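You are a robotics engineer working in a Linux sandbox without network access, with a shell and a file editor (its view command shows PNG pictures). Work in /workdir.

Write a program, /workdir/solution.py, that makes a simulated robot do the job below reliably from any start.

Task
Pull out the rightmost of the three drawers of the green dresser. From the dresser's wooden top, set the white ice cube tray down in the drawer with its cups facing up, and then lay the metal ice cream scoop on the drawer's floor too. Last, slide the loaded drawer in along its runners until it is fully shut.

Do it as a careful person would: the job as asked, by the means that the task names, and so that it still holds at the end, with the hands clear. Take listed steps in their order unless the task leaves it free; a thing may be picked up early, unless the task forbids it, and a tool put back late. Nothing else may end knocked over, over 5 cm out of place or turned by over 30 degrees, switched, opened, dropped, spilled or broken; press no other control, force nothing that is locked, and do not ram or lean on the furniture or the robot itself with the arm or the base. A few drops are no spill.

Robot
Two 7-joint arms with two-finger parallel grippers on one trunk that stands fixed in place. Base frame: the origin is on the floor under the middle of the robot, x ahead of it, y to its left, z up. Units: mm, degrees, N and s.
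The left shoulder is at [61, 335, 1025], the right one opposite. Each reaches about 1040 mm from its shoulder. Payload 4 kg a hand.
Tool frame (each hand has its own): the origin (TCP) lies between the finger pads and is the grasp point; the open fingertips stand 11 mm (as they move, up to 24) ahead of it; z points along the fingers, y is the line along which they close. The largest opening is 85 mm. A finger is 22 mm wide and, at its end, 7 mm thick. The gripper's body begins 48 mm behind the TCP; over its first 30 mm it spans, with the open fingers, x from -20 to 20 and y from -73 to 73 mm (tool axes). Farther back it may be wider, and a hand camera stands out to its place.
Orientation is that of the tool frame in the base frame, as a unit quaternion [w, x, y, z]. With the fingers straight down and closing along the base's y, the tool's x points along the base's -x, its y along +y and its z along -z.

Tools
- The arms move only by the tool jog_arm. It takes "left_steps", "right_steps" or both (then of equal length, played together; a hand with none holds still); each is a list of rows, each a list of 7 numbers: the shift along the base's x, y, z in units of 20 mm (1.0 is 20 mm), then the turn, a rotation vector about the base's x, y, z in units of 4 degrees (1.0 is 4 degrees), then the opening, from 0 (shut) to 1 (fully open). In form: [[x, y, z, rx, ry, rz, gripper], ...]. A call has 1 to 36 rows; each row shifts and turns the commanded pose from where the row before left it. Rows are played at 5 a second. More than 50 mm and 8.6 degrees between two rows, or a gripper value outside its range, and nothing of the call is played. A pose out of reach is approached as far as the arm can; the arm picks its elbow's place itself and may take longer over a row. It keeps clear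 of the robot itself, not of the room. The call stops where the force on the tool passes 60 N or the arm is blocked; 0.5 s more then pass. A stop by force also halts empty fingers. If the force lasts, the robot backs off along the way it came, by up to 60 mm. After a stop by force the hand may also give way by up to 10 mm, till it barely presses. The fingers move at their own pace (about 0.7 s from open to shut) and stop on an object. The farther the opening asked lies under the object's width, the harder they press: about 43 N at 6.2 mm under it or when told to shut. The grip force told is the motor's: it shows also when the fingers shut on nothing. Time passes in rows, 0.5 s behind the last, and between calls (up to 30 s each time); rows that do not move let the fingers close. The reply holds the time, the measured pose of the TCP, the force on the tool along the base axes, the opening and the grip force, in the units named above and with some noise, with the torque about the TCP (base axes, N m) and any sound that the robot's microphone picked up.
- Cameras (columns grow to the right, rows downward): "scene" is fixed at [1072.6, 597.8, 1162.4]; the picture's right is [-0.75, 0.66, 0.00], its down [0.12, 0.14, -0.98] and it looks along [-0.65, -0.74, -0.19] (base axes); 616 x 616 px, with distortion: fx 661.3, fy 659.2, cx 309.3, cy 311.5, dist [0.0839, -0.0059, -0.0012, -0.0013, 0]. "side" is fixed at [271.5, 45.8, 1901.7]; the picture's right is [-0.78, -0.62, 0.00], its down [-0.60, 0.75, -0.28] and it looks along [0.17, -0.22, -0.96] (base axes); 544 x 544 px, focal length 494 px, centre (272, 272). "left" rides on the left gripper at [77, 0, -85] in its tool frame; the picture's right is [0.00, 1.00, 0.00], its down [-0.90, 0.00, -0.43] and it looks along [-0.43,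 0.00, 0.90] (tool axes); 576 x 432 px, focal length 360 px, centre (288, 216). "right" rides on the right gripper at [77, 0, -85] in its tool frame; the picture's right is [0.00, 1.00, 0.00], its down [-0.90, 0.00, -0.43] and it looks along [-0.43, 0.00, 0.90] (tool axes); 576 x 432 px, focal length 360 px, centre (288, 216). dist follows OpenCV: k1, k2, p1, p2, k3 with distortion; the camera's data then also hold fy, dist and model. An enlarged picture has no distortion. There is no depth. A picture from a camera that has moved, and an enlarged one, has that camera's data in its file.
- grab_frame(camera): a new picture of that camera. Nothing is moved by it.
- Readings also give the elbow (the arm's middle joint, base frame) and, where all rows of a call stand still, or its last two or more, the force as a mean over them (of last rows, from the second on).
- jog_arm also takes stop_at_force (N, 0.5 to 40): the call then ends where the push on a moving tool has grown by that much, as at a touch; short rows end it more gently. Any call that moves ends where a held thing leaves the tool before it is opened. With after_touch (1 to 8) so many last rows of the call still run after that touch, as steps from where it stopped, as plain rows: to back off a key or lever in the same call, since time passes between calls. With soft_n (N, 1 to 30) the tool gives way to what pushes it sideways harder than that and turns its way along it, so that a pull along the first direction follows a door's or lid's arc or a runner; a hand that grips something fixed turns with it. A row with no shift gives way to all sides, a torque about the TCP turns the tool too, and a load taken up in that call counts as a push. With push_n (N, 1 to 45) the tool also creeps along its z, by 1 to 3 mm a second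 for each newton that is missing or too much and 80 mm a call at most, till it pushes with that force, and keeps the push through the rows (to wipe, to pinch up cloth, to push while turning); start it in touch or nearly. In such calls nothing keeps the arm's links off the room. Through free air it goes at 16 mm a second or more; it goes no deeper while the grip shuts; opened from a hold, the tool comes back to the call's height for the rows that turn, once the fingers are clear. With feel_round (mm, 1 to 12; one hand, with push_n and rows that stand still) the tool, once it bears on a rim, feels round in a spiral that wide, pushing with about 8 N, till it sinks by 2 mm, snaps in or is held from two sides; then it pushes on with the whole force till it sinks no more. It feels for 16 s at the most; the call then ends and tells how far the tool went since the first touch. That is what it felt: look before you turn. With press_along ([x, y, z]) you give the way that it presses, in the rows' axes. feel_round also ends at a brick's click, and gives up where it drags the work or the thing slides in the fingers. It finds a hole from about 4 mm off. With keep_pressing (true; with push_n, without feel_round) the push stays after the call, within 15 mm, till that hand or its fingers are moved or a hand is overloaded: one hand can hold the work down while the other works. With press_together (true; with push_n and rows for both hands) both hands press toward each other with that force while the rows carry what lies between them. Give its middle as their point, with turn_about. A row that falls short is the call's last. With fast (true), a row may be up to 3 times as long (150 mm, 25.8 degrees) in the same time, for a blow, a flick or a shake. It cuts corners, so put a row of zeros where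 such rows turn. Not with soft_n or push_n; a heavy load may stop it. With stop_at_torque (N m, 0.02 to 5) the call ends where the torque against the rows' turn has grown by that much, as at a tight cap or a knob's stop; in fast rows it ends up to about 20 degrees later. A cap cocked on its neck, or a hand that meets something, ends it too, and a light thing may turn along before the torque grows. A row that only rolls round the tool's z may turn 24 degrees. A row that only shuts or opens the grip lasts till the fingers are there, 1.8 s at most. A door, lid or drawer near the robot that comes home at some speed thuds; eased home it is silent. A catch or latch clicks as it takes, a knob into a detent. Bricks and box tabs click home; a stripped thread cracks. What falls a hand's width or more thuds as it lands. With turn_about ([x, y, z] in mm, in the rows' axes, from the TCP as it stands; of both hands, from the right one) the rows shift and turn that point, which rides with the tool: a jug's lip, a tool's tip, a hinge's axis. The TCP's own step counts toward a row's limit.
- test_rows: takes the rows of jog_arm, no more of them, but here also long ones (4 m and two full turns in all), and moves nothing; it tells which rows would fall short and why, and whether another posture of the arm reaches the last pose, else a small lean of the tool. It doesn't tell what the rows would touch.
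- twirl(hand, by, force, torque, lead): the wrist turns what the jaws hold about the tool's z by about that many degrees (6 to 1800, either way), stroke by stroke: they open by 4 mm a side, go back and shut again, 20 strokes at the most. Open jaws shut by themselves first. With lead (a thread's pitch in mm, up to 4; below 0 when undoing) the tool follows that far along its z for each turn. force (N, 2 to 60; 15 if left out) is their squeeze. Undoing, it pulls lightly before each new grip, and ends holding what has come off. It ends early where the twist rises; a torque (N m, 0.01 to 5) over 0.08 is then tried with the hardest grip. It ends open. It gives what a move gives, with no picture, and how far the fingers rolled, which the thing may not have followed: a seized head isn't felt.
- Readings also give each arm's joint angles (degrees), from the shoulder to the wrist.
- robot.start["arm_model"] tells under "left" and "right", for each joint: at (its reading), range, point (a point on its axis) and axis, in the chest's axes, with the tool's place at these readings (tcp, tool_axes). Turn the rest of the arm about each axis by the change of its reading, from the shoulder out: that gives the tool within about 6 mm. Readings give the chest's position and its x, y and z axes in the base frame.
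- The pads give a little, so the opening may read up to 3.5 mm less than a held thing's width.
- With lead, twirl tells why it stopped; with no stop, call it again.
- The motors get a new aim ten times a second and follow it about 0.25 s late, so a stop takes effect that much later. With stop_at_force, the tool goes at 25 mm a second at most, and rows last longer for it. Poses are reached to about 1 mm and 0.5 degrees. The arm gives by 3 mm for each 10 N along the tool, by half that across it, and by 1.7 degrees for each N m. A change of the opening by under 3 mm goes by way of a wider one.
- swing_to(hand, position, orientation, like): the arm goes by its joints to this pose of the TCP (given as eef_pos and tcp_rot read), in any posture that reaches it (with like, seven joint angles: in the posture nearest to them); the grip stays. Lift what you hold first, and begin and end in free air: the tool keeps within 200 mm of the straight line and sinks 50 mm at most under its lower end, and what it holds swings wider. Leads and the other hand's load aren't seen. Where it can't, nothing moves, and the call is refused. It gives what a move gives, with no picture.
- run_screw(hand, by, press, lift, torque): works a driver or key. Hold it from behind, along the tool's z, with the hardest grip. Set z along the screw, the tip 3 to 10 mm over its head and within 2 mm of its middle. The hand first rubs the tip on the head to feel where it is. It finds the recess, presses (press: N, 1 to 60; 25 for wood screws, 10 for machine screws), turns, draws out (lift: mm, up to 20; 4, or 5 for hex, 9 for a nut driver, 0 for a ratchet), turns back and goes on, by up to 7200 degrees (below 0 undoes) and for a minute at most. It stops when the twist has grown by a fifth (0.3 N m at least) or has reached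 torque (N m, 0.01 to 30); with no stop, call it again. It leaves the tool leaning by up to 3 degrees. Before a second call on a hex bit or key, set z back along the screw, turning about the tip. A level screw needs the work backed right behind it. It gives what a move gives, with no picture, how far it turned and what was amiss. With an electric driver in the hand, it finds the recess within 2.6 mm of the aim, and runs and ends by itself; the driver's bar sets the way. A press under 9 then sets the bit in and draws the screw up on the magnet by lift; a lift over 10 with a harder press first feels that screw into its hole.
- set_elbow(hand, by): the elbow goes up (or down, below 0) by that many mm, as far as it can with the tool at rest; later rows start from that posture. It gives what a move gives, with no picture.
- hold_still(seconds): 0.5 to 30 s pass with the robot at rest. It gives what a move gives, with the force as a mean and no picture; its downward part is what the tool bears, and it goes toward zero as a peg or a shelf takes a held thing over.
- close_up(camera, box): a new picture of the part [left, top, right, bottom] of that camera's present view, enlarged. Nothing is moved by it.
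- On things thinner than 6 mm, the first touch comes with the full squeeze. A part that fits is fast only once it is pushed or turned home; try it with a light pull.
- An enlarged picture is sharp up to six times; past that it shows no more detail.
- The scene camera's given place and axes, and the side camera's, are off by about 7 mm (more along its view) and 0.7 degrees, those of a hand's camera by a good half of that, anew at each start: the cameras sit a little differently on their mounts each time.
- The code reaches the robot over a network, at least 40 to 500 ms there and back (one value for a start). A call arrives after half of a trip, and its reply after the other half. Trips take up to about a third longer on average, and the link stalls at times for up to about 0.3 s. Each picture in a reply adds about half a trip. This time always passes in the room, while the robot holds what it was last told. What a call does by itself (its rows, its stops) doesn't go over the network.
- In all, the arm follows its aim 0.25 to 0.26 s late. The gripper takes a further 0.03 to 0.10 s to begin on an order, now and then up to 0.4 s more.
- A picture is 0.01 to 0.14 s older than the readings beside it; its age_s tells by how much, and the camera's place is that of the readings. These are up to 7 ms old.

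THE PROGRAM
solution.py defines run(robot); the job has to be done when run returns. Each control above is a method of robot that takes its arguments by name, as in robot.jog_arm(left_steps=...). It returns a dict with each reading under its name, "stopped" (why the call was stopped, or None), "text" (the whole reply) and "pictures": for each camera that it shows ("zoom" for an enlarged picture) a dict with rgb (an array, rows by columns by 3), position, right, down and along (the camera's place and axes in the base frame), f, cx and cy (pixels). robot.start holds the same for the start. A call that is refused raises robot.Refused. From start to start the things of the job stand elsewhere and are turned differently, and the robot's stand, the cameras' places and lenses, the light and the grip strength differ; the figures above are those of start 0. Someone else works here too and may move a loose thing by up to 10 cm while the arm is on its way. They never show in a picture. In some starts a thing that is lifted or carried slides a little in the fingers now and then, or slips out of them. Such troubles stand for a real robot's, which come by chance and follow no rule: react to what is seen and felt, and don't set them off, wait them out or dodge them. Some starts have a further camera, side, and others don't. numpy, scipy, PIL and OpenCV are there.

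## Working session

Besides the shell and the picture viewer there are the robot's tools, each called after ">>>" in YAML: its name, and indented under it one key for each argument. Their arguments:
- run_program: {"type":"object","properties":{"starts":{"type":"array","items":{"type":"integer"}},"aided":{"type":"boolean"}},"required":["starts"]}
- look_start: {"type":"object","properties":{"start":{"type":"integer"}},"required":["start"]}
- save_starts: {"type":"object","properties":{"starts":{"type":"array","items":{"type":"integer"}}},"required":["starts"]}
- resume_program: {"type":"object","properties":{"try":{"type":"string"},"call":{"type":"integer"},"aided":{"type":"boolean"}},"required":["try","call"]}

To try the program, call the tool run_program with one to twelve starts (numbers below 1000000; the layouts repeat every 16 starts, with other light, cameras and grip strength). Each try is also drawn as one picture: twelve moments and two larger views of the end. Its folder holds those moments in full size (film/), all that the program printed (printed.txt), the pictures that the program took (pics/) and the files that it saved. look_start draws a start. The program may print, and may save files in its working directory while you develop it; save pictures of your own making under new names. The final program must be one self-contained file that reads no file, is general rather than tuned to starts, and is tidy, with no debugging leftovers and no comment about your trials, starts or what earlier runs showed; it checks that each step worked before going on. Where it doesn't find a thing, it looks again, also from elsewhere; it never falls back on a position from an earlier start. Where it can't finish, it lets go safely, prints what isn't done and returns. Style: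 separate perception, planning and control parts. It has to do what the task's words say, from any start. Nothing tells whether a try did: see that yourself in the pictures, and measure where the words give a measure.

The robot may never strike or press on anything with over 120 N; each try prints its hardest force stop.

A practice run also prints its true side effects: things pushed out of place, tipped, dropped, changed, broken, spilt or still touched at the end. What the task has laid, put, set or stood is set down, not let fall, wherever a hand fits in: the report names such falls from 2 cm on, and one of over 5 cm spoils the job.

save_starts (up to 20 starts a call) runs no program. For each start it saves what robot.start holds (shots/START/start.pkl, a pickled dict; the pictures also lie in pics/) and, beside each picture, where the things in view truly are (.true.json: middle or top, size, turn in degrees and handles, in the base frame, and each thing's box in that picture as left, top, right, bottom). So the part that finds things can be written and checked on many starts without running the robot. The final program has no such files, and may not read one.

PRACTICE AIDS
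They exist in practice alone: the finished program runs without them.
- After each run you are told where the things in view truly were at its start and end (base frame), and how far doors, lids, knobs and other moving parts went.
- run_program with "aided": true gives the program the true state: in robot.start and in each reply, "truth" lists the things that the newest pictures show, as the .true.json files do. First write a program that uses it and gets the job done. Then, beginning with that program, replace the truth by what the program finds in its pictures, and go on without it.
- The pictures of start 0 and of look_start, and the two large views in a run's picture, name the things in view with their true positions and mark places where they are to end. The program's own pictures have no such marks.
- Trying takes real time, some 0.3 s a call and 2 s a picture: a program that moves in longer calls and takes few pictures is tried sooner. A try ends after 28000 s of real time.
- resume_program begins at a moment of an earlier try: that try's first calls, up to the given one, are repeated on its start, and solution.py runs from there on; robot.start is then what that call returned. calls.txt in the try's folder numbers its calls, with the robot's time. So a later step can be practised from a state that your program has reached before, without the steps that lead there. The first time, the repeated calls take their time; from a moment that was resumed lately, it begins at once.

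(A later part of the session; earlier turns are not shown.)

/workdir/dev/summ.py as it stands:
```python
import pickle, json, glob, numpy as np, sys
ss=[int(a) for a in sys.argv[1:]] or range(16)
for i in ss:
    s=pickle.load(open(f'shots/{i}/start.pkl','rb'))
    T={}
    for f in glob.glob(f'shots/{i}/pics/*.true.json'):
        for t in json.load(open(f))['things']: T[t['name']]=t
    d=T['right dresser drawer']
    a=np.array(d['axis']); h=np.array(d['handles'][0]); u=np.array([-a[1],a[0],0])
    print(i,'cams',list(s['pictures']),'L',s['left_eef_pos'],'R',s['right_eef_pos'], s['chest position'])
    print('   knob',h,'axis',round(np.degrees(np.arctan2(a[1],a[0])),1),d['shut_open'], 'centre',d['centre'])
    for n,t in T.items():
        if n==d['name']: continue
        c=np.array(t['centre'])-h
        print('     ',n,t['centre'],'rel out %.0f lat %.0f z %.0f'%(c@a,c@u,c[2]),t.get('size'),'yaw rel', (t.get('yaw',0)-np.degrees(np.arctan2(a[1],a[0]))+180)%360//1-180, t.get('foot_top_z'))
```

```bash
cd /workdir && cat src/c_see.py src/d_kin.py
```

```text
# ================================================================================================
# Perception
# ================================================================================================

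REDNESS, WARMTH = np.array([1.0, -1.0, 0.0]), np.array([1.0, 0.0, -1.0])     # mixes of log r, g, b


class View:
    """A picture in log colours, its camera, and which pixels the robot itself hides."""

    def __init__(self, picture, mount=np.eye(4)):
        axes = np.column_stack([picture["right"], picture["down"], picture["along"]])
        self.camera = pose(picture["position"], Rotation.from_matrix(axes).as_matrix()) @ mount
        self.focal = np.array([picture["f"], picture.get("fy") or picture["f"]])
        self.centre = np.array([picture["cx"], picture["cy"]]) - 0.5
        self.distortion = picture.get("dist")
        self.colours = np.log(np.asarray(picture["rgb"], np.float32)[..., :3] + 10)
        self.hidden = np.zeros(self.colours.shape[:2], np.uint8)

    def pixels(self, points):
        """Where points of the base frame appear; far outside the picture if they are not ahead."""
        local = carried(inverse(self.camera), points)
        flat = local[..., :2] / np.maximum(local[..., 2:], 1e-3)
        if self.distortion is not None:
            k1, k2, p1, p2, k3 = self.distortion
            r = np.minimum((flat ** 2).sum(-1, keepdims=True), 1)
            flat = (flat * (1 + k1 * r + k2 * r ** 2 + k3 * r ** 3 + 2 * (flat @ [p2, p1])[..., None])
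                    + r * [p2, p1])
        return np.clip(flat * self.focal + self.centre, -9000, 9000)

    def hide_balls(self, centres, radii):
        depths = carried(inverse(self.camera), centres)[:, 2]
        for pixel, radius, depth in zip(self.pixels(centres), radii, depths):
            if depth > radius:
                cv2.circle(self.hidden, tuple(pixel.astype(int).tolist()), int(self.focal[0] * radius / depth), 1, -1)

    def hide_fingers(self, tool, opening):
        inner, tip = opening / 2 - 1, finger_reach(opening) + 1
        pad = np.vstack([lattice((-12, 12), (inner, inner + 9), (tip, tip - 38)),
                         lattice((-9, 9), [inner + 17], (tip - 10, tip - 38))])
        linkage = np.vstack([lattice((-14, 16), (inner + 2, inner + 28), [tip - 32]), lattice((-20, 20), (8, 75), [-62])])
        for side, part in product((1, -1), (pad, linkage)):
            outline = cv2.convexHull(self.pixels(carried(tool, part * [1, side, 1])).astype(np.int32))
            cv2.fillConvexPoly(self.hidden, outline, 1)

    def colours_at(self, pixels, blur=0.7):
        """Colours at these pixels; NaN where the picture doesn't show the room."""
        image = cv2.GaussianBlur(self.colours, (0, 0), blur)
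        image[self.hidden > 0] = np.nan
        flat = np.float32(pixels).reshape(-1, 2)
        rows = np.resize(flat, (len(flat) // 1024 + 1, 1024, 2))
        found = cv2.remap(image, rows, None, cv2.INTER_LINEAR, borderValue=(np.nan,) * 3)
        return found.reshape(-1, 3)[:len(flat)].reshape(*pixels.shape[:-1], 3)

    def edge_normals(self, points, tangents):
        along = self.pixels(points + 0.5 * tangents) - self.pixels(points)
        return along[..., ::-1] * [1, -1] / np.maximum(np.linalg.norm(along, axis=-1, keepdims=True), 1e-9)

    def edge_strengths(self, pixels, normals, reach, mix=None):
        """How much the colour changes across these edges: in any way, or by how much one mix falls."""
        near, far = self.colours_at(np.stack([pixels - reach * normals, pixels + reach * normals]), 0.3 + reach / 2.5)
        return np.linalg.norm(near - far, axis=-1) if mix is None else (near - far) @ mix

    def unblocked(self, points, dresser, boxes):
        """Which points (dresser's frame) have none of the boxes between them and the camera."""
        ray = carried(inverse(dresser), self.camera[:3, 3]) - points
        ray[ray == 0] = 1e-9
        free = np.ones(points.shape[:-1], bool)
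        for box in np.asarray(boxes, float):
            a, b = (box[0::2] - points) / ray, (box[1::2] - points) / ray
            free &= np.minimum(a, b).max(-1).clip(0.002) >= np.maximum(a, b).min(-1).clip(max=1)
        return free


def edge_points(edges, count):
    """Points spread along straight edges, and the edges' directions there."""
    starts, ends = np.moveaxis(np.array(edges, float), 1, 0)
    points = starts[:, None] + ((np.arange(count) + 0.5) / count)[:, None] * (ends - starts)[:, None]
    return points.reshape(-1, 3), np.repeat([unit(d) for d in ends - starts], count, 0)


def placed(points, spots):
    """The points as they lie for each of many level placements (rows of x, y, yaw)."""
    cos, sin = np.cos(np.radians(spots[:, 2:])), np.sin(np.radians(spots[:, 2:]))
    x, y, z = np.transpose(points)
    return np.stack([spots[:, :1] + cos * x - sin * y, spots[:, 1:2] + sin * x + cos * y, z + 0 * cos], -1)


def best_near(score, centre, spans, count=7):
    """The best of a lattice of values round the centre."""
    candidates = centre + lattice(*[np.linspace(-span, span, count) for span in spans])
    return candidates[np.argmax(score(candidates))]


def nudge(change):
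    """The small rigid motion given by three shifts and a rotation vector."""
    return pose(change[:3], Rotation.from_rotvec(change[3:], degrees=True).as_matrix())


def fit_edges(sights, frame, doubt, reaches, mix=None):
    """Move a frame so that the edges fixed in it fall on edges of the pictures.

    sights holds (view, points, tangents); doubt says how far each of the frame's six freedoms may be off;
    reaches are the widths of the search in pixels, round by round. Also gives the share of edge points met.
    """
    change, met = np.zeros(6), 0.0

    def misses(scaled):
        moved = frame @ nudge(scaled * doubt)
        return np.concatenate([((view.pixels(carried(moved, points)) - targets) * normals).sum(1) * weights
                               for view, points, targets, normals, weights in matches] + [0.5 * scaled])

    for reach in reaches:
        moved, matches, offsets = frame @ nudge(change * doubt), [], []
        for view, points, tangents in sights:
            pixels = view.pixels(carried(moved, points))
            normals = view.edge_normals(carried(moved, points), tangents @ moved[:3, :3].T)
            steps = np.linspace(-reach, reach, 41)
            strengths = view.edge_strengths(pixels + steps[:, None, None] * normals, normals, 1.2, mix)
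            seen = np.isfinite(strengths).all(0)
            strengths, pixels, normals = strengths[:, seen], pixels[seen], normals[seen]
            best = (strengths * (1 - 0.3 * (steps[:, None] / reach) ** 2)).argmax(0)
            weights = np.clip(strengths.max(0) / 0.15, 0, 1) * (best % 40 > 0)
            matches.append((view, points[seen], pixels + steps[best, None] * normals, normals, weights))
            offsets.append(np.where(weights > 0.3, np.abs(steps[best]), np.inf))
        offsets = np.concatenate(offsets)
        met = np.sum(offsets < 1.2) / max(len(offsets), 20)
        change = least_squares(misses, change, loss="cauchy", f_scale=reach / 4).x
    return frame @ nudge(change * doubt), met


def calibrate_camera(picture, tool, opening):
    """How a hand camera really sits, told by where it sees its open fingers; None if they aren't made out."""
    view = View(picture)
    points, tangents = edge_points(FINGER_EDGES, 6)
    points = np.vstack([(points + opening / 2 * Y) * [1, side, 1] for side in (1, -1)])
    tangents = np.vstack([tangents * [1, side, 1] for side in (1, -1)])
    to_camera = inverse(view.camera) @ tool
    points, tangents = carried(to_camera, points), tangents @ to_camera[:3, :3].T
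    normals = view.edge_normals(carried(view.camera, points), tangents @ view.camera[:3, :3].T)
    shift = np.zeros(3)
    for span, count, reach in ((14, 15, 4), (3, 7, 2)):
        def score(shifts):
            pixels = view.pixels(carried(view.camera, points + shifts[:, None]))
            return np.nan_to_num(view.edge_strengths(pixels, normals, reach)).clip(max=0.8).mean(1)
        shift = best_near(score, shift, [span] * 3, count)
    seen, met = fit_edges([(view, points, tangents)], view.camera @ pose(shift), [4, 4, 4, 0.4, 0.4, 0.4], (4, 3, 3))
    return inverse(seen) @ view.camera if met > 0.75 else None


def locate_dresser(views):
    """The dresser's frame, roughly: its red top and knob against the green paint and the floor."""
    along, deep = np.linspace(-400, 260, 16), np.linspace(30, 210, 6)
    ring = np.radians(np.arange(0, 360, 45))
    red = np.vstack([lattice(along, [25], [TOP_Z]), lattice([TOP_RIGHT - 25], deep, [TOP_Z]), [KNOB] * len(ring)])
    pale = np.vstack([lattice(along, [-20], [TOP_Z - 50]), lattice([TOP_RIGHT + 30], deep, [TOP_Z]),
                      KNOB + 55 * np.column_stack([np.cos(ring), 0 * ring, np.sin(ring)])])
    weights = np.r_[np.ones(len(along)), np.full(len(deep), 1.5), np.full(len(ring), 0.7)]

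    def score(spots):
        total = 0
        for view in views:
            colours = view.colours_at(view.pixels(placed(np.vstack([red, pale]), spots)), 3.0) @ REDNESS
            total = total + np.nan_to_num(colours[:, :len(red)] - colours[:, len(red):]).clip(-0.3, 0.45) @ weights
        return total

    spots = lattice(np.arange(250, 900, 20), np.arange(-600, 400, 20), np.arange(-165, -14, 5))
    spot = spots[np.argmax(np.concatenate([score(part) for part in np.array_split(spots, 10)]))]
    spot = best_near(score, spot, (24, 24, 5), 9)
    return level_pose(*spot[:2], 0, spot[2])


def refine_dresser(views, dresser):
    """The dresser's frame from the front and right edges of its top, and how well each of them was met."""
    front = edge_points([((TOP_RIGHT - 15, 1, TOP_Z - 4), (-400, 1, TOP_Z - 4))], 60)
    right = edge_points([((TOP_RIGHT, 215, TOP_Z), (TOP_RIGHT, 15, TOP_Z))], 30)
    both = [np.vstack(part) for part in zip(front, right)]
    dresser, _ = fit_edges([(view, *both) for view in views], dresser, [30, 30, 0, 0, 0, 4], (24, 12, 5), REDNESS)
    return dresser, [fit_edges([(view, *edge) for view in views], dresser, np.zeros(6), [3], REDNESS)[1]
                     for edge in (front, right)]


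# ================================================================================================
# Planning: the arms and the room
# ================================================================================================

class Arm:
    """Kinematics and outline of one arm. All methods work on many postures at once."""

    def __init__(self, start, hand):
        model = start["arm_model"][hand]
        chest = pose(start["chest position"], np.transpose(start["chest axes"]))
        self.low, self.high = np.transpose(model["range"])
        self.reference = np.array(model["at"])
        self.points = carried(chest, model["point"])
        self.axes = np.array([unit(chest[:3, :3] @ axis) for axis in model["axis"]])
        self.tool = chest @ pose(model["tcp"], Rotation.from_matrix(np.transpose(model["tool_axes"])).as_matrix())
        tools, joints, axes = self.forward(np.zeros((1, 7)))
        self.upright = tools[0, :3, :3]
        self.senses = np.sign(np.sum(axes[0] * [Z, Y, Z, Y, Z, Y, Z], axis=1))
        self.shoulder = np.array([*joints[0, 0, :2], joints[0, 1, 2]])
        self.lengths = np.diff([*joints[0, 1::2, 2], tools[0, 2, 3]])

    def forward(self, angles):
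        """Tool poses, and a point on and the direction of each joint's axis."""
        change = np.radians(angles - self.reference)[..., None, None]
        frame = np.tile(np.eye(4), (len(angles), 1, 1))
        joints, axes = [], []
        for k, (point, axis) in enumerate(zip(self.points, self.axes)):
            joints.append(frame[:, :3, :3] @ point + frame[:, :3, 3])
            axes.append(frame[:, :3, :3] @ axis)
            cross = np.cross(np.eye(3), axis)
            frame[:, :3, :3] = frame[:, :3, :3] @ (np.eye(3) + np.sin(change[:, k]) * cross
                                                   + (1 - np.cos(change[:, k])) * (cross @ cross))
            frame[:, :3, 3] = joints[-1] - frame[:, :3, :3] @ point
        return frame @ self.tool, np.stack(joints, 1), np.stack(axes, 1)

    def follow(self, angles, goals, rounds=3):
        """The nearest postures that reach the goals, as the arm itself goes, and what is missing (mm)."""
        lever = 300.0
        for remaining in range(rounds, -1, -1):
            tools, joints, axes = self.forward(angles)
            spin = np.cross(tools[:, :3, :3], goals[..., :3, :3], axis=-2).sum(-1) / 2
            error = np.hstack([(goals[..., :3, 3] - tools[:, :3, 3]) / lever, spin])
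            if not remaining:
                return angles, lever * np.linalg.norm(error, axis=1)
            rates = np.concatenate([np.cross(axes, tools[:, None, :3, 3] - joints) / lever, axes], 2)
            gram = rates.transpose(0, 2, 1) @ rates + 1e-3 * np.eye(6)
            angles = angles + np.degrees(rates @ np.linalg.solve(gram, error[..., None]))[..., 0]

    def postures(self, goal):
        """Postures that reach the goal: the elbow all round its circle, shoulder and wrist either way."""
        upper, fore, hand = self.lengths
        reach = goal[:3, 3] - hand * goal[:3, 2] - self.shoulder
        cosine = (reach @ reach - upper ** 2 - fore ** 2) / (2 * upper * fore)
        if abs(cosine) >= 1:
            return np.empty((0, 7))
        bend = np.arccos(cosine)
        lead = np.arctan2(fore * np.sin(bend), upper + fore * cosine)
        first = Rotation.from_euler("ZY", [np.arctan2(reach[1], reach[0]), np.arccos(unit(reach)[2]) - lead])
        shoulders = Rotation.from_rotvec(np.radians(np.arange(-115, 120, 15))[:, None] * unit(reach)) * first
        wrists = (shoulders * Rotation.from_rotvec(bend * Y)).inv() * Rotation.from_matrix(goal[:3, :3] @ self.upright.T)
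        either = [[e, e * [1, -1, 1] + [180, 0, 180]] for e in (r.as_euler("ZYZ", True) for r in (shoulders, wrists))]
        elbow = np.full((len(shoulders), 1), np.degrees(bend))
        angles = wrapped(np.vstack([np.hstack([s, elbow, w]) for s, w in product(*either)]) * self.senses)
        angles, missing = self.follow(angles, goal)
        return angles[(missing < 1) & (self.slack(angles) > 0)]

    def slack(self, angles):
        """Degrees left to the nearest joint limit or to a stretched elbow."""
        return np.minimum(np.minimum(angles - self.low, self.high - angles).min(-1), angles[..., 3] - 10)

    def balls(self, angles, fingers=True):
        """Centres and radii of balls that cover the arm; those of the hand come last."""
        tools, joints, _ = self.forward(angles)
        hand = np.vstack([HAND_BALLS, FINGER_BALLS]) if fingers else HAND_BALLS
        links = [joints[:, a] + share * (joints[:, b] - joints[:, a]) for a, b, share, _ in LINK_BALLS]
        on_hand = hand[:, :3] @ tools[:, :3, :3].transpose(0, 2, 1) + tools[:, None, :3, 3]
        return np.hstack([np.stack(links, 1), on_hand]), np.r_[[ball[3] for ball in LINK_BALLS], hand[:, 3]]


def box_gaps(centres, radii, boxes):
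    """For each set of balls, its least distance from the boxes (rows of x, x, y, y, z, z limits)."""
    gaps = np.full(len(centres), np.inf)
    for box in np.asarray(boxes, float):
        outside = np.maximum(np.maximum(box[0::2] - centres, centres - box[1::2]), 0)
        gaps = np.minimum(gaps, (np.sqrt(np.einsum("nsk,nsk->ns", outside, outside)) - radii).min(1))
    return gaps


def ball_gaps(centres, radii, others, other_radii):
    squares = ((centres ** 2).sum(-1)[..., None] + (others ** 2).sum(-1)[..., None, :]
               - 2 * centres @ np.swapaxes(others, -1, -2))
    return (np.sqrt(np.abs(squares)) - radii[:, None] - other_radii).min((1, 2))


class Room:
    """What one arm has to keep clear of: the dresser, the robot's stand, the other arm and itself."""

    def __init__(self, arm, dresser, travel, other=None):
        self.arm, self.dresser, self.other = arm, dresser, other
        self.boxes = DRESSER_BOXES + drawer_boxes(travel)

    def gaps(self, angles, fingers=True):
        centres, radii = self.arm.balls(angles, fingers)
        links = len(LINK_BALLS)
        gaps = [box_gaps(carried(inverse(self.dresser), centres), radii, self.boxes),
                box_gaps(centres[:, 2:], radii[2:], STAND_BOXES) - SELF_GAP,
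                ball_gaps(centres[:, links:], radii[links:], centres[:, :3], radii[:3]) - SELF_GAP]
        if self.other is not None:
            gaps.append(ball_gaps(centres, radii, *self.other) - SELF_GAP)
        return np.min(gaps, 0)


def joint_distance(a, b):
    return np.linalg.norm((a - b) * [1.5, 1.5, 1.2, 1.2, 0.7, 0.7, 0.5], axis=-1)


def find_route(room, start, goal):
    """Postures that lead from start to goal through free air, or None."""
    def clear(a, b):
        count = int(np.abs(b - a).max() / 4) + 2
        steps = a[:, None] + np.linspace(0, 1, count)[:, None] * (b - a)[:, None]
        gaps = room.gaps(steps.reshape(-1, 7)).reshape(len(a), count)
        away = np.minimum(joint_distance(steps, start) / 3 + end_gaps[0], joint_distance(steps, goal) / 3 + end_gaps[1])
        return (gaps >= np.minimum(away - 2, ROUTE_GAP)).all(1)

    end_gaps = room.gaps(np.array([start, goal]))
    if clear(start[None], goal[None])[0]:
        return [goal]
    random = np.random.default_rng(0)
    for spread in (15, 30, 50):
        vias = start + random.random((300, 1)) * (goal - start) + random.normal(0, spread, (300, 7))
        vias = vias[(room.arm.slack(vias) > 3) & (room.gaps(vias) > ROUTE_GAP)]
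        vias = vias[np.argsort(joint_distance(vias, start) + joint_distance(vias, goal))[:80]]
        if not len(vias):
            continue
        out, back = clear(np.tile(start, (len(vias), 1)), vias), clear(vias, np.tile(goal, (len(vias), 1)))
        if (out & back).any():
            return [vias[out & back][0], goal]
        pairs = np.array(list(product(vias[out][:10], vias[back][:10])))
        if len(pairs):
            linked = pairs[clear(pairs[:, 0], pairs[:, 1])]
            if len(linked):
                return [*linked[0], goal]
    return None


Option = namedtuple("Option", "path cost detail")       # tool poses, how little it is liked, what it is for
Plan = namedtuple("Plan", "hand option route cost")     # the route leads to the path's first pose


def rate_options(room, options, present):
    """(cost, option, first posture) of each way to go along one of the paths, which are of equal length."""
    arm = room.arm
    found = [arm.postures(option.path[0]) for option in options]
    angles = np.vstack(found)
    which = np.repeat(np.arange(len(options)), [len(f) for f in found])
    if len(angles):
        free = room.gaps(angles) > LEAST_GAP
        angles, which = angles[free], which[free]
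    first, slack, gap = angles, np.full(len(angles), 20.0), np.full(len(angles), 30.0)
    for leg in range(len(options[0].path)):
        ends = [(option.path[max(leg - 1, 0)], option.path[leg]) for option in options]
        sizes = np.linalg.norm([difference(a, b) for a, b in ends], axis=2)
        count = int((sizes / [40, 10]).max()) + 1
        for goals in np.stack([between(a, b, count) for a, b in ends], 1):
            if not len(angles):
                return []
            angles, missing = arm.follow(angles, goals[which], 2)
            slack, gap = np.minimum(slack, arm.slack(angles)), np.minimum(gap, room.gaps(angles, False))
            good = (missing < 2) & (slack > LEAST_SLACK) & (gap > LEAST_GAP)
            angles, which, first, slack, gap = angles[good], which[good], first[good], slack[good], gap[good]
    costs = (np.array([option.cost for option in options])[which] + 0.1 * (20 - slack) ** 2
             + 0.08 * (30 - gap) ** 2 + 0.06 * joint_distance(first, present))
    return [(cost, options[k], posture) for cost, k, posture in zip(costs, which, first)]
```

```bash
cd /workdir && cat dev/lib.py dev/xctl.py dev/mk.sh dev/t9.py dev/mont.py
```

```text
import sys,os,time,pickle,json,glob; sys.path.insert(0,'/workdir/dev')
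from geo import load,frame,loadpic
from mont import mont
exec(''.join(open(f'/workdir/src/{n}.py').read() for n in ('a_base','b_model','c_see','d_kin')))
np.set_printoptions(precision=1,suppress=True,linewidth=200)
STARTS=sorted(map(int,os.listdir('/workdir/shots')))
def toolof(s,h):
    q=s[h+'_tcp_rot']; return pose(s[h+'_eef_pos'],Rotation.from_quat([*q[1:],q[0]]).as_matrix())
def mkview(s,c,pic,arms,mount=np.eye(4)):
    v=View(pic,mount)
    for h in ('left','right'):
        cs,r=arms[h].balls(np.array([s[h+'_joint angles']])); n=len(LINK_BALLS)-1 if h==c else None
        v.hide_balls(cs[0,:n],r[:n])
    if c in arms: v.hide_fingers(toolof(s,c),s[c+'_gripper_width'])
    return v
def shown(v):
    im=(np.exp(v.colours)-10).clip(0,255).astype('u1')[...,::-1].copy(); im[v.hidden>0,0]=255; return im
def dots(im,v,P,col=(0,255,255),s=1):
    for u in v.pixels(P): cv2.circle(im,(int((u[0]+.5)*s),int((u[1]+.5)*s)),1,col,-1)
import pickle
np.set_printoptions(precision=1,suppress=True,linewidth=200)
HANDS=('left','right')
class Bot:
    def __init__(s,robot):
        s.robot=robot; s.reading=dict(robot.start); s.truth={}; s.note(robot.start); s.n=0; s.aim={h:s.tool(h) for h in HANDS}
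        s.opening={h:min(1,s.reading[h+'_gripper_width']/85) if abs(s.reading[h+'_grasp_force'])<3 else 0. for h in HANDS}
        s.arms={h:Arm(pickle.loads(START0),h) if 'arm_model' not in robot.start else Arm(robot.start,h) for h in HANDS}
    def note(s,rep):
        s.reading.update(rep)
        for t in rep.get('truth',[]) or []: s.truth[t['name']]=t
        return rep
    def tool(s,h):
        q=s.reading[h+'_tcp_rot']; return pose(s.reading[h+'_eef_pos'],Rotation.from_quat([*q[1:],q[0]]).as_matrix())
    def angles(s,h): return np.array(s.reading[h+'_joint angles'])
    def show(s,h,tag,rep=None):
        r=s.reading; print(tag,'pos',r[h+'_eef_pos'],'F',r[h+'_wrist_force'],'w',r[h+'_gripper_width'],(r['stopped'] or '')[:70])
        if rep:
            for l in rep['text'].split('\n'):
                if not l.startswith(('stopped','left_','right_','time_s','chest','left joints','right joints')) and l.strip(): print('      |',l[:200])
    def move(s,h,goal,step=35,turn=7,tag='move',grip=None,**k):
        if grip is not None: s.opening[h]=grip
        d,rv=difference(s.aim[h],goal); n=int(max(np.linalg.norm(d)/step,np.linalg.norm(rv)/turn))+1
        rows=[[float(v) for v in (*(d/n/20),*(rv/n/4),s.opening[h])]]*n
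        while rows:
            rep=s.note(s.robot.jog_arm(**{h+'_steps':rows[:36]},**k)); rows=rows[36:]
            if rep['stopped']: break
        d,rv=difference(goal,s.tool(h)); s.aim[h]=s.tool(h) if rep['stopped'] or 'soft_n' in k else goal
        s.show(h,tag+' err %s %.1f'%(d,np.linalg.norm(rv)),rep); return rep
    def grip(s,h,g,n=1):
        s.opening[h]=g; rep=s.note(s.robot.jog_arm(**{h+'_steps':[[0,0,0,0,0,0,g]]*n})); s.show(h,'grip',rep); return rep
    def still(s,h,t=1):
        rep=s.note(s.robot.hold_still(seconds=t)); s.show(h,'still',rep)
    def swing(s,h,route):
        for q1 in route:
            q0=s.angles(h); n=int(np.abs(q1-q0).max()/60)+1
            for t in np.arange(1,n+1)/n:
                q=q0+t*(q1-q0); T=s.arms[h].forward(q[None])[0][0]; r=Rotation.from_matrix(T[:3,:3]).as_quat()
                rep=s.note(s.robot.swing_to(hand=h,position=T[:3,3].tolist(),orientation=[r[3],*r[:3].tolist()],like=q.tolist()))
                s.aim[h]=T; s.show(h,'swing dq %.1f dp %.1f'%(np.abs(s.angles(h)-q).max(),np.linalg.norm(s.tool(h)[:3,3]-T[:3,3])),rep)
    def snap(s,c):
        rep=s.note(s.robot.grab_frame(camera=c)); return rep['pictures'][c]
    def room(s,h,D,travel):
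        o='left' if h=='right' else 'right'; c,r=s.arms[o].balls(s.angles(o)[None])
        return Room(s.arms[h],D,travel,(c[0],r))
    def plan(s,h,D,travel,opts):
        room=s.room(h,D,travel); r=sorted(rate_options(room,opts,s.angles(h)),key=lambda r:r[0])
        for c,o,q in r[:8]:
            route=find_route(room,s.angles(h),q)
            if route: print('plan',h,round(c),o.detail,q,len(route)); return Plan(h,o,route,c)
        print('no plan',h,len(r))
    def goto(s,h,D,travel,opts):
        p=s.plan(h,D,travel,opts); s.swing(h,p.route); s.move(h,p.option.path[0]); return p
    def dresser(s):
        d=s.truth['right dresser drawer']; k=np.array(d['handles'][0])-np.array([-1,1,0])/2**.5*d['now']
        return level_pose(k[0],k[1],0,-135),d['now']
    def thing(s,n):
        t=s.truth[n]; return level_pose(*t['centre'],t['yaw'])
#!/bin/bash
cd /workdir
{ cat src/a_base.py src/b_model.py src/d_kin.py dev/xctl.py; python3 -c "
import pickle
s=pickle.load(open('shots/0/start.pkl','rb'))
print('START0=',pickle.dumps({k:s[k] for k in ('arm_model','chest position','chest axes')}))"; cat dev/$1.py; } > solution.py
from lib import *
out=[]
for i in STARTS:
    s,T=load(i); h,a,u=frame(T); D=level_pose(h[0],h[1],0,-135); arms={h:Arm(s,h) for h in ('left','right')}
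    t=time.time()
    M={h:calibrate_camera(s['pictures'][h],toolof(s,h),s[h+'_gripper_width']) for h in arms}
    if any(m is None for m in M.values()): print(i,'calib fail'); continue
    V={c:mkview(s,c,s['pictures'][c],arms,M.get(c,np.eye(4))) for c in ('left','right','scene')}
    t1=time.time(); d=locate_dresser(list(V.values())); t2=time.time()
    e=inverse(D)@d; d2,met=refine_dresser([V['left'],V['right']],d); e2=inverse(D)@d2
    out.append([*e[:2,3],yaw_of(e),*e2[:2,3],yaw_of(e2),*met])
    if np.abs(e2[:2,3]).max()>8 or min(met)<.5 or np.abs(e[:2,3]).max()>25: print(i,np.array(out[-1]),round(t1-t,1),round(t2-t1,1))
out=np.array(out); print(out.mean(0),out.std(0),np.abs(out).max(0),out.min(0))
import sys, cv2, numpy as np
def mont(files,out,cols=4,w=480,labels=None):
    ims=[]
    for k,f in enumerate(files):
        im=cv2.imread(f) if isinstance(f,str) else f
        if im is None: im=np.zeros((10,10,3),np.uint8)
        im=cv2.resize(im,(w,int(im.shape[0]*w/im.shape[1])),interpolation=cv2.INTER_AREA if w<im.shape[1] else cv2.INTER_CUBIC)
        lab=labels[k] if labels else (f[-30:] if isinstance(f,str) else str(k))
        cv2.putText(im,lab,(3,14),0,0.45,(0,255,255),1)
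        ims.append(im)
    h=max(i.shape[0] for i in ims)
    ims=[cv2.copyMakeBorder(i,0,h-i.shape[0],0,0,0) for i in ims]
    while len(ims)%cols: ims.append(np.zeros_like(ims[0]))
    cv2.imwrite(out,np.vstack([np.hstack(ims[i:i+cols]) for i in range(0,len(ims),cols)]))
if __name__=='__main__':
    mont(sys.argv[4:],sys.argv[1],int(sys.argv[2]),int(sys.argv[3]))
```

View /workdir/start0/pics/000_scene.png

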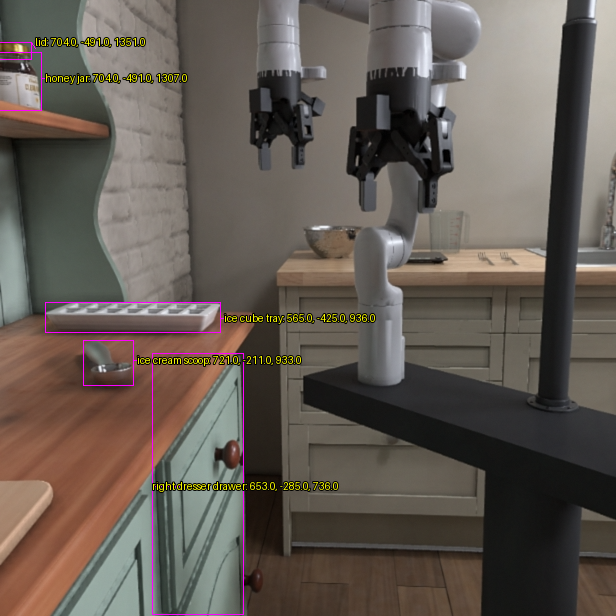

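```bash
cd /workdir && cat dev/geo.py && python3 dev/summ.py 0 1 2 3 4 5 6 7 8 9 10 11 12 13 14 15 && python3 dev/mont.py dev/o.png 4 400 $(for i in 0 1 2 3 4 5 6 7; do echo shots/$i/pics/000_left.png shots/$i/pics/000_right.png; done)
```

```text
import pickle, json, glob, numpy as np, cv2
def load(i):
    s=pickle.load(open(f'/workdir/shots/{i}/start.pkl','rb'))
    T={}
    for f in glob.glob(f'/workdir/shots/{i}/pics/*.true.json'):
        for t in json.load(open(f))['things']: T[t['name']]=t
    return s,T
def proj(p,X):
    X=np.asarray(X,float)-np.asarray(p['position'])
    z=X@np.asarray(p['along']); x=X@np.asarray(p['right'])/z; y=X@np.asarray(p['down'])/z
    if p.get('dist') is not None:
        k1,k2,p1,p2,k3=p['dist']; r=x*x+y*y; g=1+k1*r+k2*r*r+k3*r**3
        x,y=x*g+2*p1*x*y+p2*(r+2*x*x), y*g+p1*(r+2*y*y)+2*p2*x*y
    return np.stack([p['f']*x+p['cx'],p.get('fy',p['f'])*y+p['cy']],-1),z
def frame(T):
    d=T['right dresser drawer']; a=np.array([-1,1,0])/2**.5; h=np.array(d['handles'][0])-a*d['now']; h[2]=0
    return h,a,np.array([-a[1],a[0],0])
def rect(p,O,e1,e2,r1,r2,s=1):
    A,B=np.meshgrid(np.arange(r1[0],r1[1],s),np.arange(r2[0],r2[1],s))
    X=O+A[...,None]*e1+B[...,None]*e2
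    uv,z=proj(p,X); uv[z<0]=-1000
    return cv2.remap(p['rgb'],uv[...,0].astype('f4')-.5,uv[...,1].astype('f4')-.5,cv2.INTER_CUBIC)[...,::-1].copy()
def grid(im,r1,r2,s,step=100,flip=1):
    for a in range(-2000,2000,step):
        if r1[0]<=a<r1[1]: x=int((a-r1[0])/s); cv2.line(im,(x,0),(x,im.shape[0]),(255,255,0),1); cv2.putText(im,str(a),(x+2,30),0,.4,(255,255,0))
        if r2[0]<=a<r2[1]: y=int((a-r2[0])/s); cv2.line(im,(0,y),(im.shape[1],y),(255,255,0),1); cv2.putText(im,str(a*flip),(2,y-2),0,.4,(255,255,0))
    return im
def loadpic(path):
    p=json.load(open(path[:-4]+'.json')); p['rgb']=cv2.imread(path)[...,::-1].copy()
    for k in ('position','right','down','along'): p[k]=np.array(p[k])
    return p
0 cams ['scene', 'right', 'left', 'side'] L [456.1, 59.4, 1134.1] R [319.5, -330.9, 1193.1] [0.0, -0.1, 1024.8]
   knob [ 547. -179.  760.] axis 135.0 [0.0, 280.0] centre [653.0, -285.0, 736.0]
      ice cube tray [565.0, -425.0, 936.0] rel out -187 lat 162 z 176 [270.0, 105.0, 32.0] yaw rel -2.0 [920.0, 952.0]
      ice cream scoop [721.0, -211.0, 933.0] rel out -146 lat -101 z 173 [190.0, 48.0, 26.0] yaw rel -60.0 [920.0, 946.0]
      honey jar [704.0, -491.0, 1307.0] rel out -333 lat 110 z 547 [70.0, 70.0, 96.0] yaw rel 90.0 [1259.0, 1355.0]
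      lid [704.0, -491.0, 1351.0] rel out -333 lat 110 z 591 [60.0, 59.0, 14.0] yaw rel 90.0 [1344.0, 1358.0]
1 cams ['scene', 'right', 'left', 'side'] L [348.1, 142.6, 1174.5] R [343.7, -152.5, 1189.0] [0.1, 0.1, 1024.7]
   knob [511. -73. 760.] axis 135.0 [0.0, 280.0] centre [617.0, -179.0, 736.0]
      ice cube tray [659.0, -284.0, 936.0] rel out -255 lat 45 z 176 [270.0, 105.0, 32.0] yaw rel 86.0 [920.0, 952.0]
      ice cream scoop [713.0, -11.0, 933.0] rel out -99 lat -187 z 173 [190.0, 48.0, 26.0] yaw rel 51.0 [920.0, 946.0]
      honey jar [668.0, -385.0, 1307.0] rel out -333 lat 110 z 547 [70.0, 70.0, 96.0] yaw rel 90.0 [1259.0, 1355.0]
      lid [668.0, -385.0, 1351.0] rel out -333 lat 110 z 591 [60.0, 59.0, 14.0] yaw rel 90.0 [1344.0, 1358.0]
2 cams ['scene', 'right', 'left', 'side'] L [539.1, 67.7, 1107.9] R [405.7, -215.8, 1146.4] [0.2, -0.0, 1024.7]
   knob [ 476. -108.  760.] axis 135.0 [0.0, 280.0] centre [582.0, -214.0, 736.0]
      ice cube tray [583.0, -281.0, 936.0] rel out -199 lat 47 z 176 [270.0, 105.0, 32.0] yaw rel -91.0 [920.0, 952.0]
      ice cream scoop [617.0, -40.0, 933.0] rel out -52 lat -148 z 173 [190.0, 48.0, 26.0] yaw rel 79.0 [920.0, 946.0]
      honey jar [633.0, -421.0, 1307.0] rel out -334 lat 111 z 547 [70.0, 70.0, 96.0] yaw rel 90.0 [1259.0, 1355.0]
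      lid [633.0, -421.0, 1351.0] rel out -334 lat 111 z 591 [60.0, 59.0, 14.0] yaw rel 90.0 [1344.0, 1358.0]
      serving spoon [980.0, -45.0, 1019.0] rel out -313 lat -403 z 259 [235.0, 50.0, 11.0] yaw rel 46.0 [932.0, 1107.0]
      dessert spoon [980.0, -24.0, 1021.0] rel out -298 lat -417 z 261 [235.0, 34.0, 11.0] yaw rel 1.0 [923.0, 1120.0]
3 cams ['scene', 'right', 'left', 'side'] L [339.7, 162.0, 1181.1] R [433.8, -153.2, 1146.6] [0.1, -0.3, 1024.7]
   knob [547. -37. 760.] axis 135.0 [0.0, 280.0] centre [653.0, -144.0, 736.0]
      ice cube tray [709.0, -148.0, 936.0] rel out -194 lat -36 z 176 [270.0, 105.0, 32.0] yaw rel 20.0 [920.0, 952.0]
      ice cream scoop [829.0, 154.0, 933.0] rel out -65 lat -336 z 173 [190.0, 48.0, 26.0] yaw rel -100.0 [920.0, 946.0]
      honey jar [704.0, -350.0, 1307.0] rel out -334 lat 111 z 547 [70.0, 70.0, 96.0] yaw rel 90.0 [1259.0, 1355.0]
      lid [704.0, -350.0, 1351.0] rel out -334 lat 111 z 591 [60.0, 59.0, 14.0] yaw rel 90.0 [1344.0, 1358.0]
4 cams ['scene', 'right', 'left', 'side'] L [365.2, 90.0, 1184.3] R [374.5, -267.5, 1157.7] [0.1, -0.0, 1024.7]
   knob [ 476. -108.  760.] axis 135.0 [0.0, 280.0] centre [582.0, -214.0, 736.0]
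      ice cube tray [533.0, -333.0, 936.0] rel out -200 lat 119 z 176 [270.0, 105.0, 32.0] yaw rel 91.0 [920.0, 952.0]
      ice cream scoop [742.0, -150.0, 933.0] rel out -219 lat -159 z 173 [190.0, 48.0, 26.0] yaw rel -50.0 [920.0, 946.0]
      honey jar [633.0, -421.0, 1307.0] rel out -334 lat 111 z 547 [70.0, 70.0, 96.0] yaw rel 90.0 [1259.0, 1355.0]
      lid [633.0, -421.0, 1351.0] rel out -334 lat 111 z 591 [60.0, 59.0, 14.0] yaw rel 90.0 [1344.0, 1358.0]
5 cams ['scene', 'right', 'left', 'side'] L [364.7, 91.2, 1197.4] R [313.2, -208.7, 1202.1] [0.0, 0.1, 1024.9]
   knob [511. -73. 760.] axis 135.0 [0.0, 280.0] centre [617.0, -179.0, 736.0]
      ice cube tray [569.0, -251.0, 936.0] rel out -168 lat 85 z 176 [270.0, 105.0, 32.0] yaw rel 26.0 [920.0, 952.0]
      ice cream scoop [773.0, -223.0, 933.0] rel out -293 lat -80 z 173 [190.0, 48.0, 26.0] yaw rel 175.0 [920.0, 946.0]
      honey jar [668.0, -385.0, 1307.0] rel out -333 lat 110 z 547 [70.0, 70.0, 96.0] yaw rel 90.0 [1259.0, 1355.0]
      lid [668.0, -385.0, 1351.0] rel out -333 lat 110 z 591 [60.0, 59.0, 14.0] yaw rel 90.0 [1344.0, 1358.0]
6 cams ['scene', 'right', 'left', 'side'] L [363.8, 95.6, 1156.8] R [391.7, -240.8, 1132.6] [-0.2, 0.0, 1024.8]
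   knob [ 547. -108.  760.] axis 135.0 [0.0, 280.0] centre [653.0, -214.0, 736.0]
      ice cube tray [658.0, -176.0, 936.0] rel out -127 lat -31 z 176 [270.0, 105.0, 32.0] yaw rel 77.0 [920.0, 952.0]
      ice cream scoop [873.0, -242.0, 933.0] rel out -327 lat -136 z 173 [190.0, 48.0, 26.0] yaw rel -146.0 [920.0, 946.0]
      honey jar [704.0, -421.0, 1307.0] rel out -334 lat 111 z 547 [70.0, 70.0, 96.0] yaw rel 90.0 [1259.0, 1355.0]
      lid [704.0, -421.0, 1351.0] rel out -334 lat 111 z 591 [60.0, 59.0, 14.0] yaw rel 90.0 [1344.0, 1358.0]
7 cams ['scene', 'right', 'left', 'side'] L [371.0, 62.0, 1178.2] R [356.7, -290.7, 1215.7] [-0.1, 0.1, 1024.7]
   knob [ 511. -143.  760.] axis 135.0 [0.0, 280.0] centre [617.0, -250.0, 736.0]
      ice cube tray [543.0, -352.0, 936.0] rel out -171 lat 126 z 176 [270.0, 105.0, 32.0] yaw rel -73.0 [920.0, 952.0]
      ice cream scoop [774.0, -142.0, 933.0] rel out -186 lat -187 z 173 [190.0, 48.0, 26.0] yaw rel -39.0 [920.0, 946.0]
      honey jar [668.0, -456.0, 1307.0] rel out -334 lat 111 z 547 [70.0, 70.0, 96.0] yaw rel 90.0 [1259.0, 1355.0]
      lid [668.0, -456.0, 1351.0] rel out -334 lat 111 z 591 [60.0, 59.0, 14.0] yaw rel 90.0 [1344.0, 1358.0]
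8 cams ['scene', 'right', 'left', 'side'] L [360.9, 104.6, 1191.8] R [396.6, -232.9, 1181.4] [0.0, 0.0, 1024.8]
   knob [ 547. -108.  760.] axis 135.0 [0.0, 280.0] centre [653.0, -214.0, 736.0]
      ice cube tray [689.0, -358.0, 936.0] rel out -278 lat 77 z 176 [270.0, 105.0, 32.0] yaw rel 41.0 [920.0, 952.0]
      ice cream scoop [766.0, -3.0, 933.0] rel out -81 lat -230 z 173 [190.0, 48.0, 26.0] yaw rel -8.0 [920.0, 946.0]
      honey jar [704.0, -421.0, 1307.0] rel out -334 lat 111 z 547 [70.0, 70.0, 96.0] yaw rel 90.0 [1259.0, 1355.0]
      lid [704.0, -421.0, 1351.0] rel out -334 lat 111 z 591 [60.0, 59.0, 14.0] yaw rel 90.0 [1344.0, 1358.0]
9 cams ['scene', 'right', 'left', 'side'] L [457.2, 46.9, 1144.3] R [303.3, -222.6, 1237.7] [-0.0, -0.2, 1024.8]
   knob [ 547. -179.  760.] axis 135.0 [0.0, 280.0] centre [653.0, -285.0, 736.0]
      ice cube tray [708.0, -415.0, 936.0] rel out -282 lat 53 z 176 [270.0, 105.0, 32.0] yaw rel 109.0 [920.0, 952.0]
      ice cream scoop [841.0, -39.0, 933.0] rel out -109 lat -308 z 173 [190.0, 48.0, 26.0] yaw rel 64.0 [920.0, 946.0]
10 cams ['scene', 'right', 'left', 'side'] L [370.3, 66.5, 1134.5] R [389.3, -244.8, 1174.7] [0.1, -0.0, 1024.9]
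   knob [ 476. -108.  760.] axis 135.0 [0.0, 280.0] centre [582.0, -214.0, 736.0]
      ice cube tray [558.0, -361.0, 936.0] rel out -238 lat 121 z 176 [270.0, 105.0, 32.0] yaw rel 48.0 [920.0, 952.0]
      ice cream scoop [735.0, -112.0, 933.0] rel out -187 lat -181 z 173 [190.0, 48.0, 26.0] yaw rel -34.0 [920.0, 946.0]
      honey jar [633.0, -421.0, 1307.0] rel out -334 lat 111 z 547 [70.0, 70.0, 96.0] yaw rel 90.0 [1259.0, 1355.0]
      lid [633.0, -421.0, 1351.0] rel out -334 lat 111 z 591 [60.0, 59.0, 14.0] yaw rel 90.0 [1344.0, 1358.0]
11 cams ['scene', 'right', 'left', 'side'] L [364.2, 93.3, 1143.1] R [384.1, -252.2, 1173.6] [-0.2, 0.1, 1024.7]
   knob [582. -73. 760.] axis 135.0 [0.0, 280.0] centre [688.0, -179.0, 736.0]
      ice cube tray [759.0, -263.0, 936.0] rel out -261 lat 9 z 176 [270.0, 105.0, 32.0] yaw rel -171.0 [920.0, 952.0]
      ice cream scoop [889.0, -80.0, 933.0] rel out -223 lat -213 z 173 [190.0, 48.0, 26.0] yaw rel -167.0 [920.0, 946.0]
      honey jar [739.0, -385.0, 1307.0] rel out -333 lat 110 z 547 [70.0, 70.0, 96.0] yaw rel 90.0 [1259.0, 1355.0]
      lid [739.0, -385.0, 1351.0] rel out -333 lat 110 z 591 [60.0, 59.0, 14.0] yaw rel 90.0 [1344.0, 1358.0]
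12 cams ['scene', 'right', 'left', 'side'] L [363.3, 97.7, 1178.1] R [389.9, -244.2, 1148.9] [-0.1, 0.1, 1024.9]
   knob [ 511. -143.  760.] axis 135.0 [0.0, 280.0] centre [617.0, -250.0, 736.0]
      ice cube tray [745.0, -377.0, 936.0] rel out -332 lat 0 z 176 [270.0, 105.0, 32.0] yaw rel -95.0 [920.0, 952.0]
      ice cream scoop [708.0, -47.0, 933.0] rel out -72 lat -208 z 173 [190.0, 48.0, 26.0] yaw rel -35.0 [920.0, 946.0]
      honey jar [668.0, -456.0, 1307.0] rel out -334 lat 111 z 547 [70.0, 70.0, 96.0] yaw rel 90.0 [1259.0, 1355.0]
      lid [668.0, -456.0, 1351.0] rel out -334 lat 111 z 591 [60.0, 59.0, 14.0] yaw rel 90.0 [1344.0, 1358.0]
13 cams ['scene', 'right', 'left', 'side'] L [448.2, 102.8, 1108.2] R [384.7, -252.1, 1159.5] [-0.1, 0.0, 1024.8]
   knob [ 547. -108.  760.] axis 135.0 [0.0, 280.0] centre [653.0, -214.0, 736.0]
      ice cube tray [674.0, -325.0, 936.0] rel out -244 lat 64 z 176 [270.0, 105.0, 32.0] yaw rel -13.0 [920.0, 952.0]
      ice cream scoop [863.0, 93.0, 933.0] rel out -82 lat -367 z 173 [190.0, 48.0, 26.0] yaw rel 16.0 [920.0, 946.0]
      honey jar [704.0, -421.0, 1307.0] rel out -334 lat 111 z 547 [70.0, 70.0, 96.0] yaw rel 90.0 [1259.0, 1355.0]
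      lid [704.0, -421.0, 1351.0] rel out -334 lat 111 z 591 [60.0, 59.0, 14.0] yaw rel 90.0 [1344.0, 1358.0]
14 cams ['scene', 'right', 'left', 'side'] L [458.6, 32.7, 1141.1] R [375.7, -264.8, 1144.8] [-0.2, -0.1, 1024.9]
   knob [ 582. -144.  760.] axis 135.0 [0.0, 280.0] centre [688.0, -250.0, 736.0]
      ice cube tray [663.0, -341.0, 936.0] rel out -197 lat 82 z 176 [270.0, 105.0, 32.0] yaw rel 109.0 [920.0, 952.0]
      ice cream scoop [816.0, -198.0, 933.0] rel out -204 lat -128 z 173 [190.0, 48.0, 26.0] yaw rel 9.0 [920.0, 946.0]
      honey jar [739.0, -456.0, 1307.0] rel out -333 lat 110 z 547 [70.0, 70.0, 96.0] yaw rel 90.0 [1259.0, 1355.0]
15 cams ['scene', 'right', 'left', 'side'] L [367.9, 79.5, 1167.8] R [387.9, -246.9, 1132.2] [0.1, 0.1, 1024.7]
   knob [582. -73. 760.] axis 135.0 [0.0, 280.0] centre [688.0, -179.0, 736.0]
      ice cube tray [720.0, -348.0, 936.0] rel out -293 lat 97 z 176 [270.0, 105.0, 32.0] yaw rel -79.0 [920.0, 952.0]
      ice cream scoop [678.0, -117.0, 933.0] rel out -99 lat -37 z 173 [190.0, 48.0, 26.0] yaw rel 48.0 [920.0, 946.0]
      honey jar [739.0, -385.0, 1307.0] rel out -333 lat 110 z 547 [70.0, 70.0, 96.0] yaw rel 90.0 [1259.0, 1355.0]
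      lid [739.0, -385.0, 1351.0] rel out -333 lat 110 z 591 [60.0, 59.0, 14.0] yaw rel 90.0 [1344.0, 1358.0]
```

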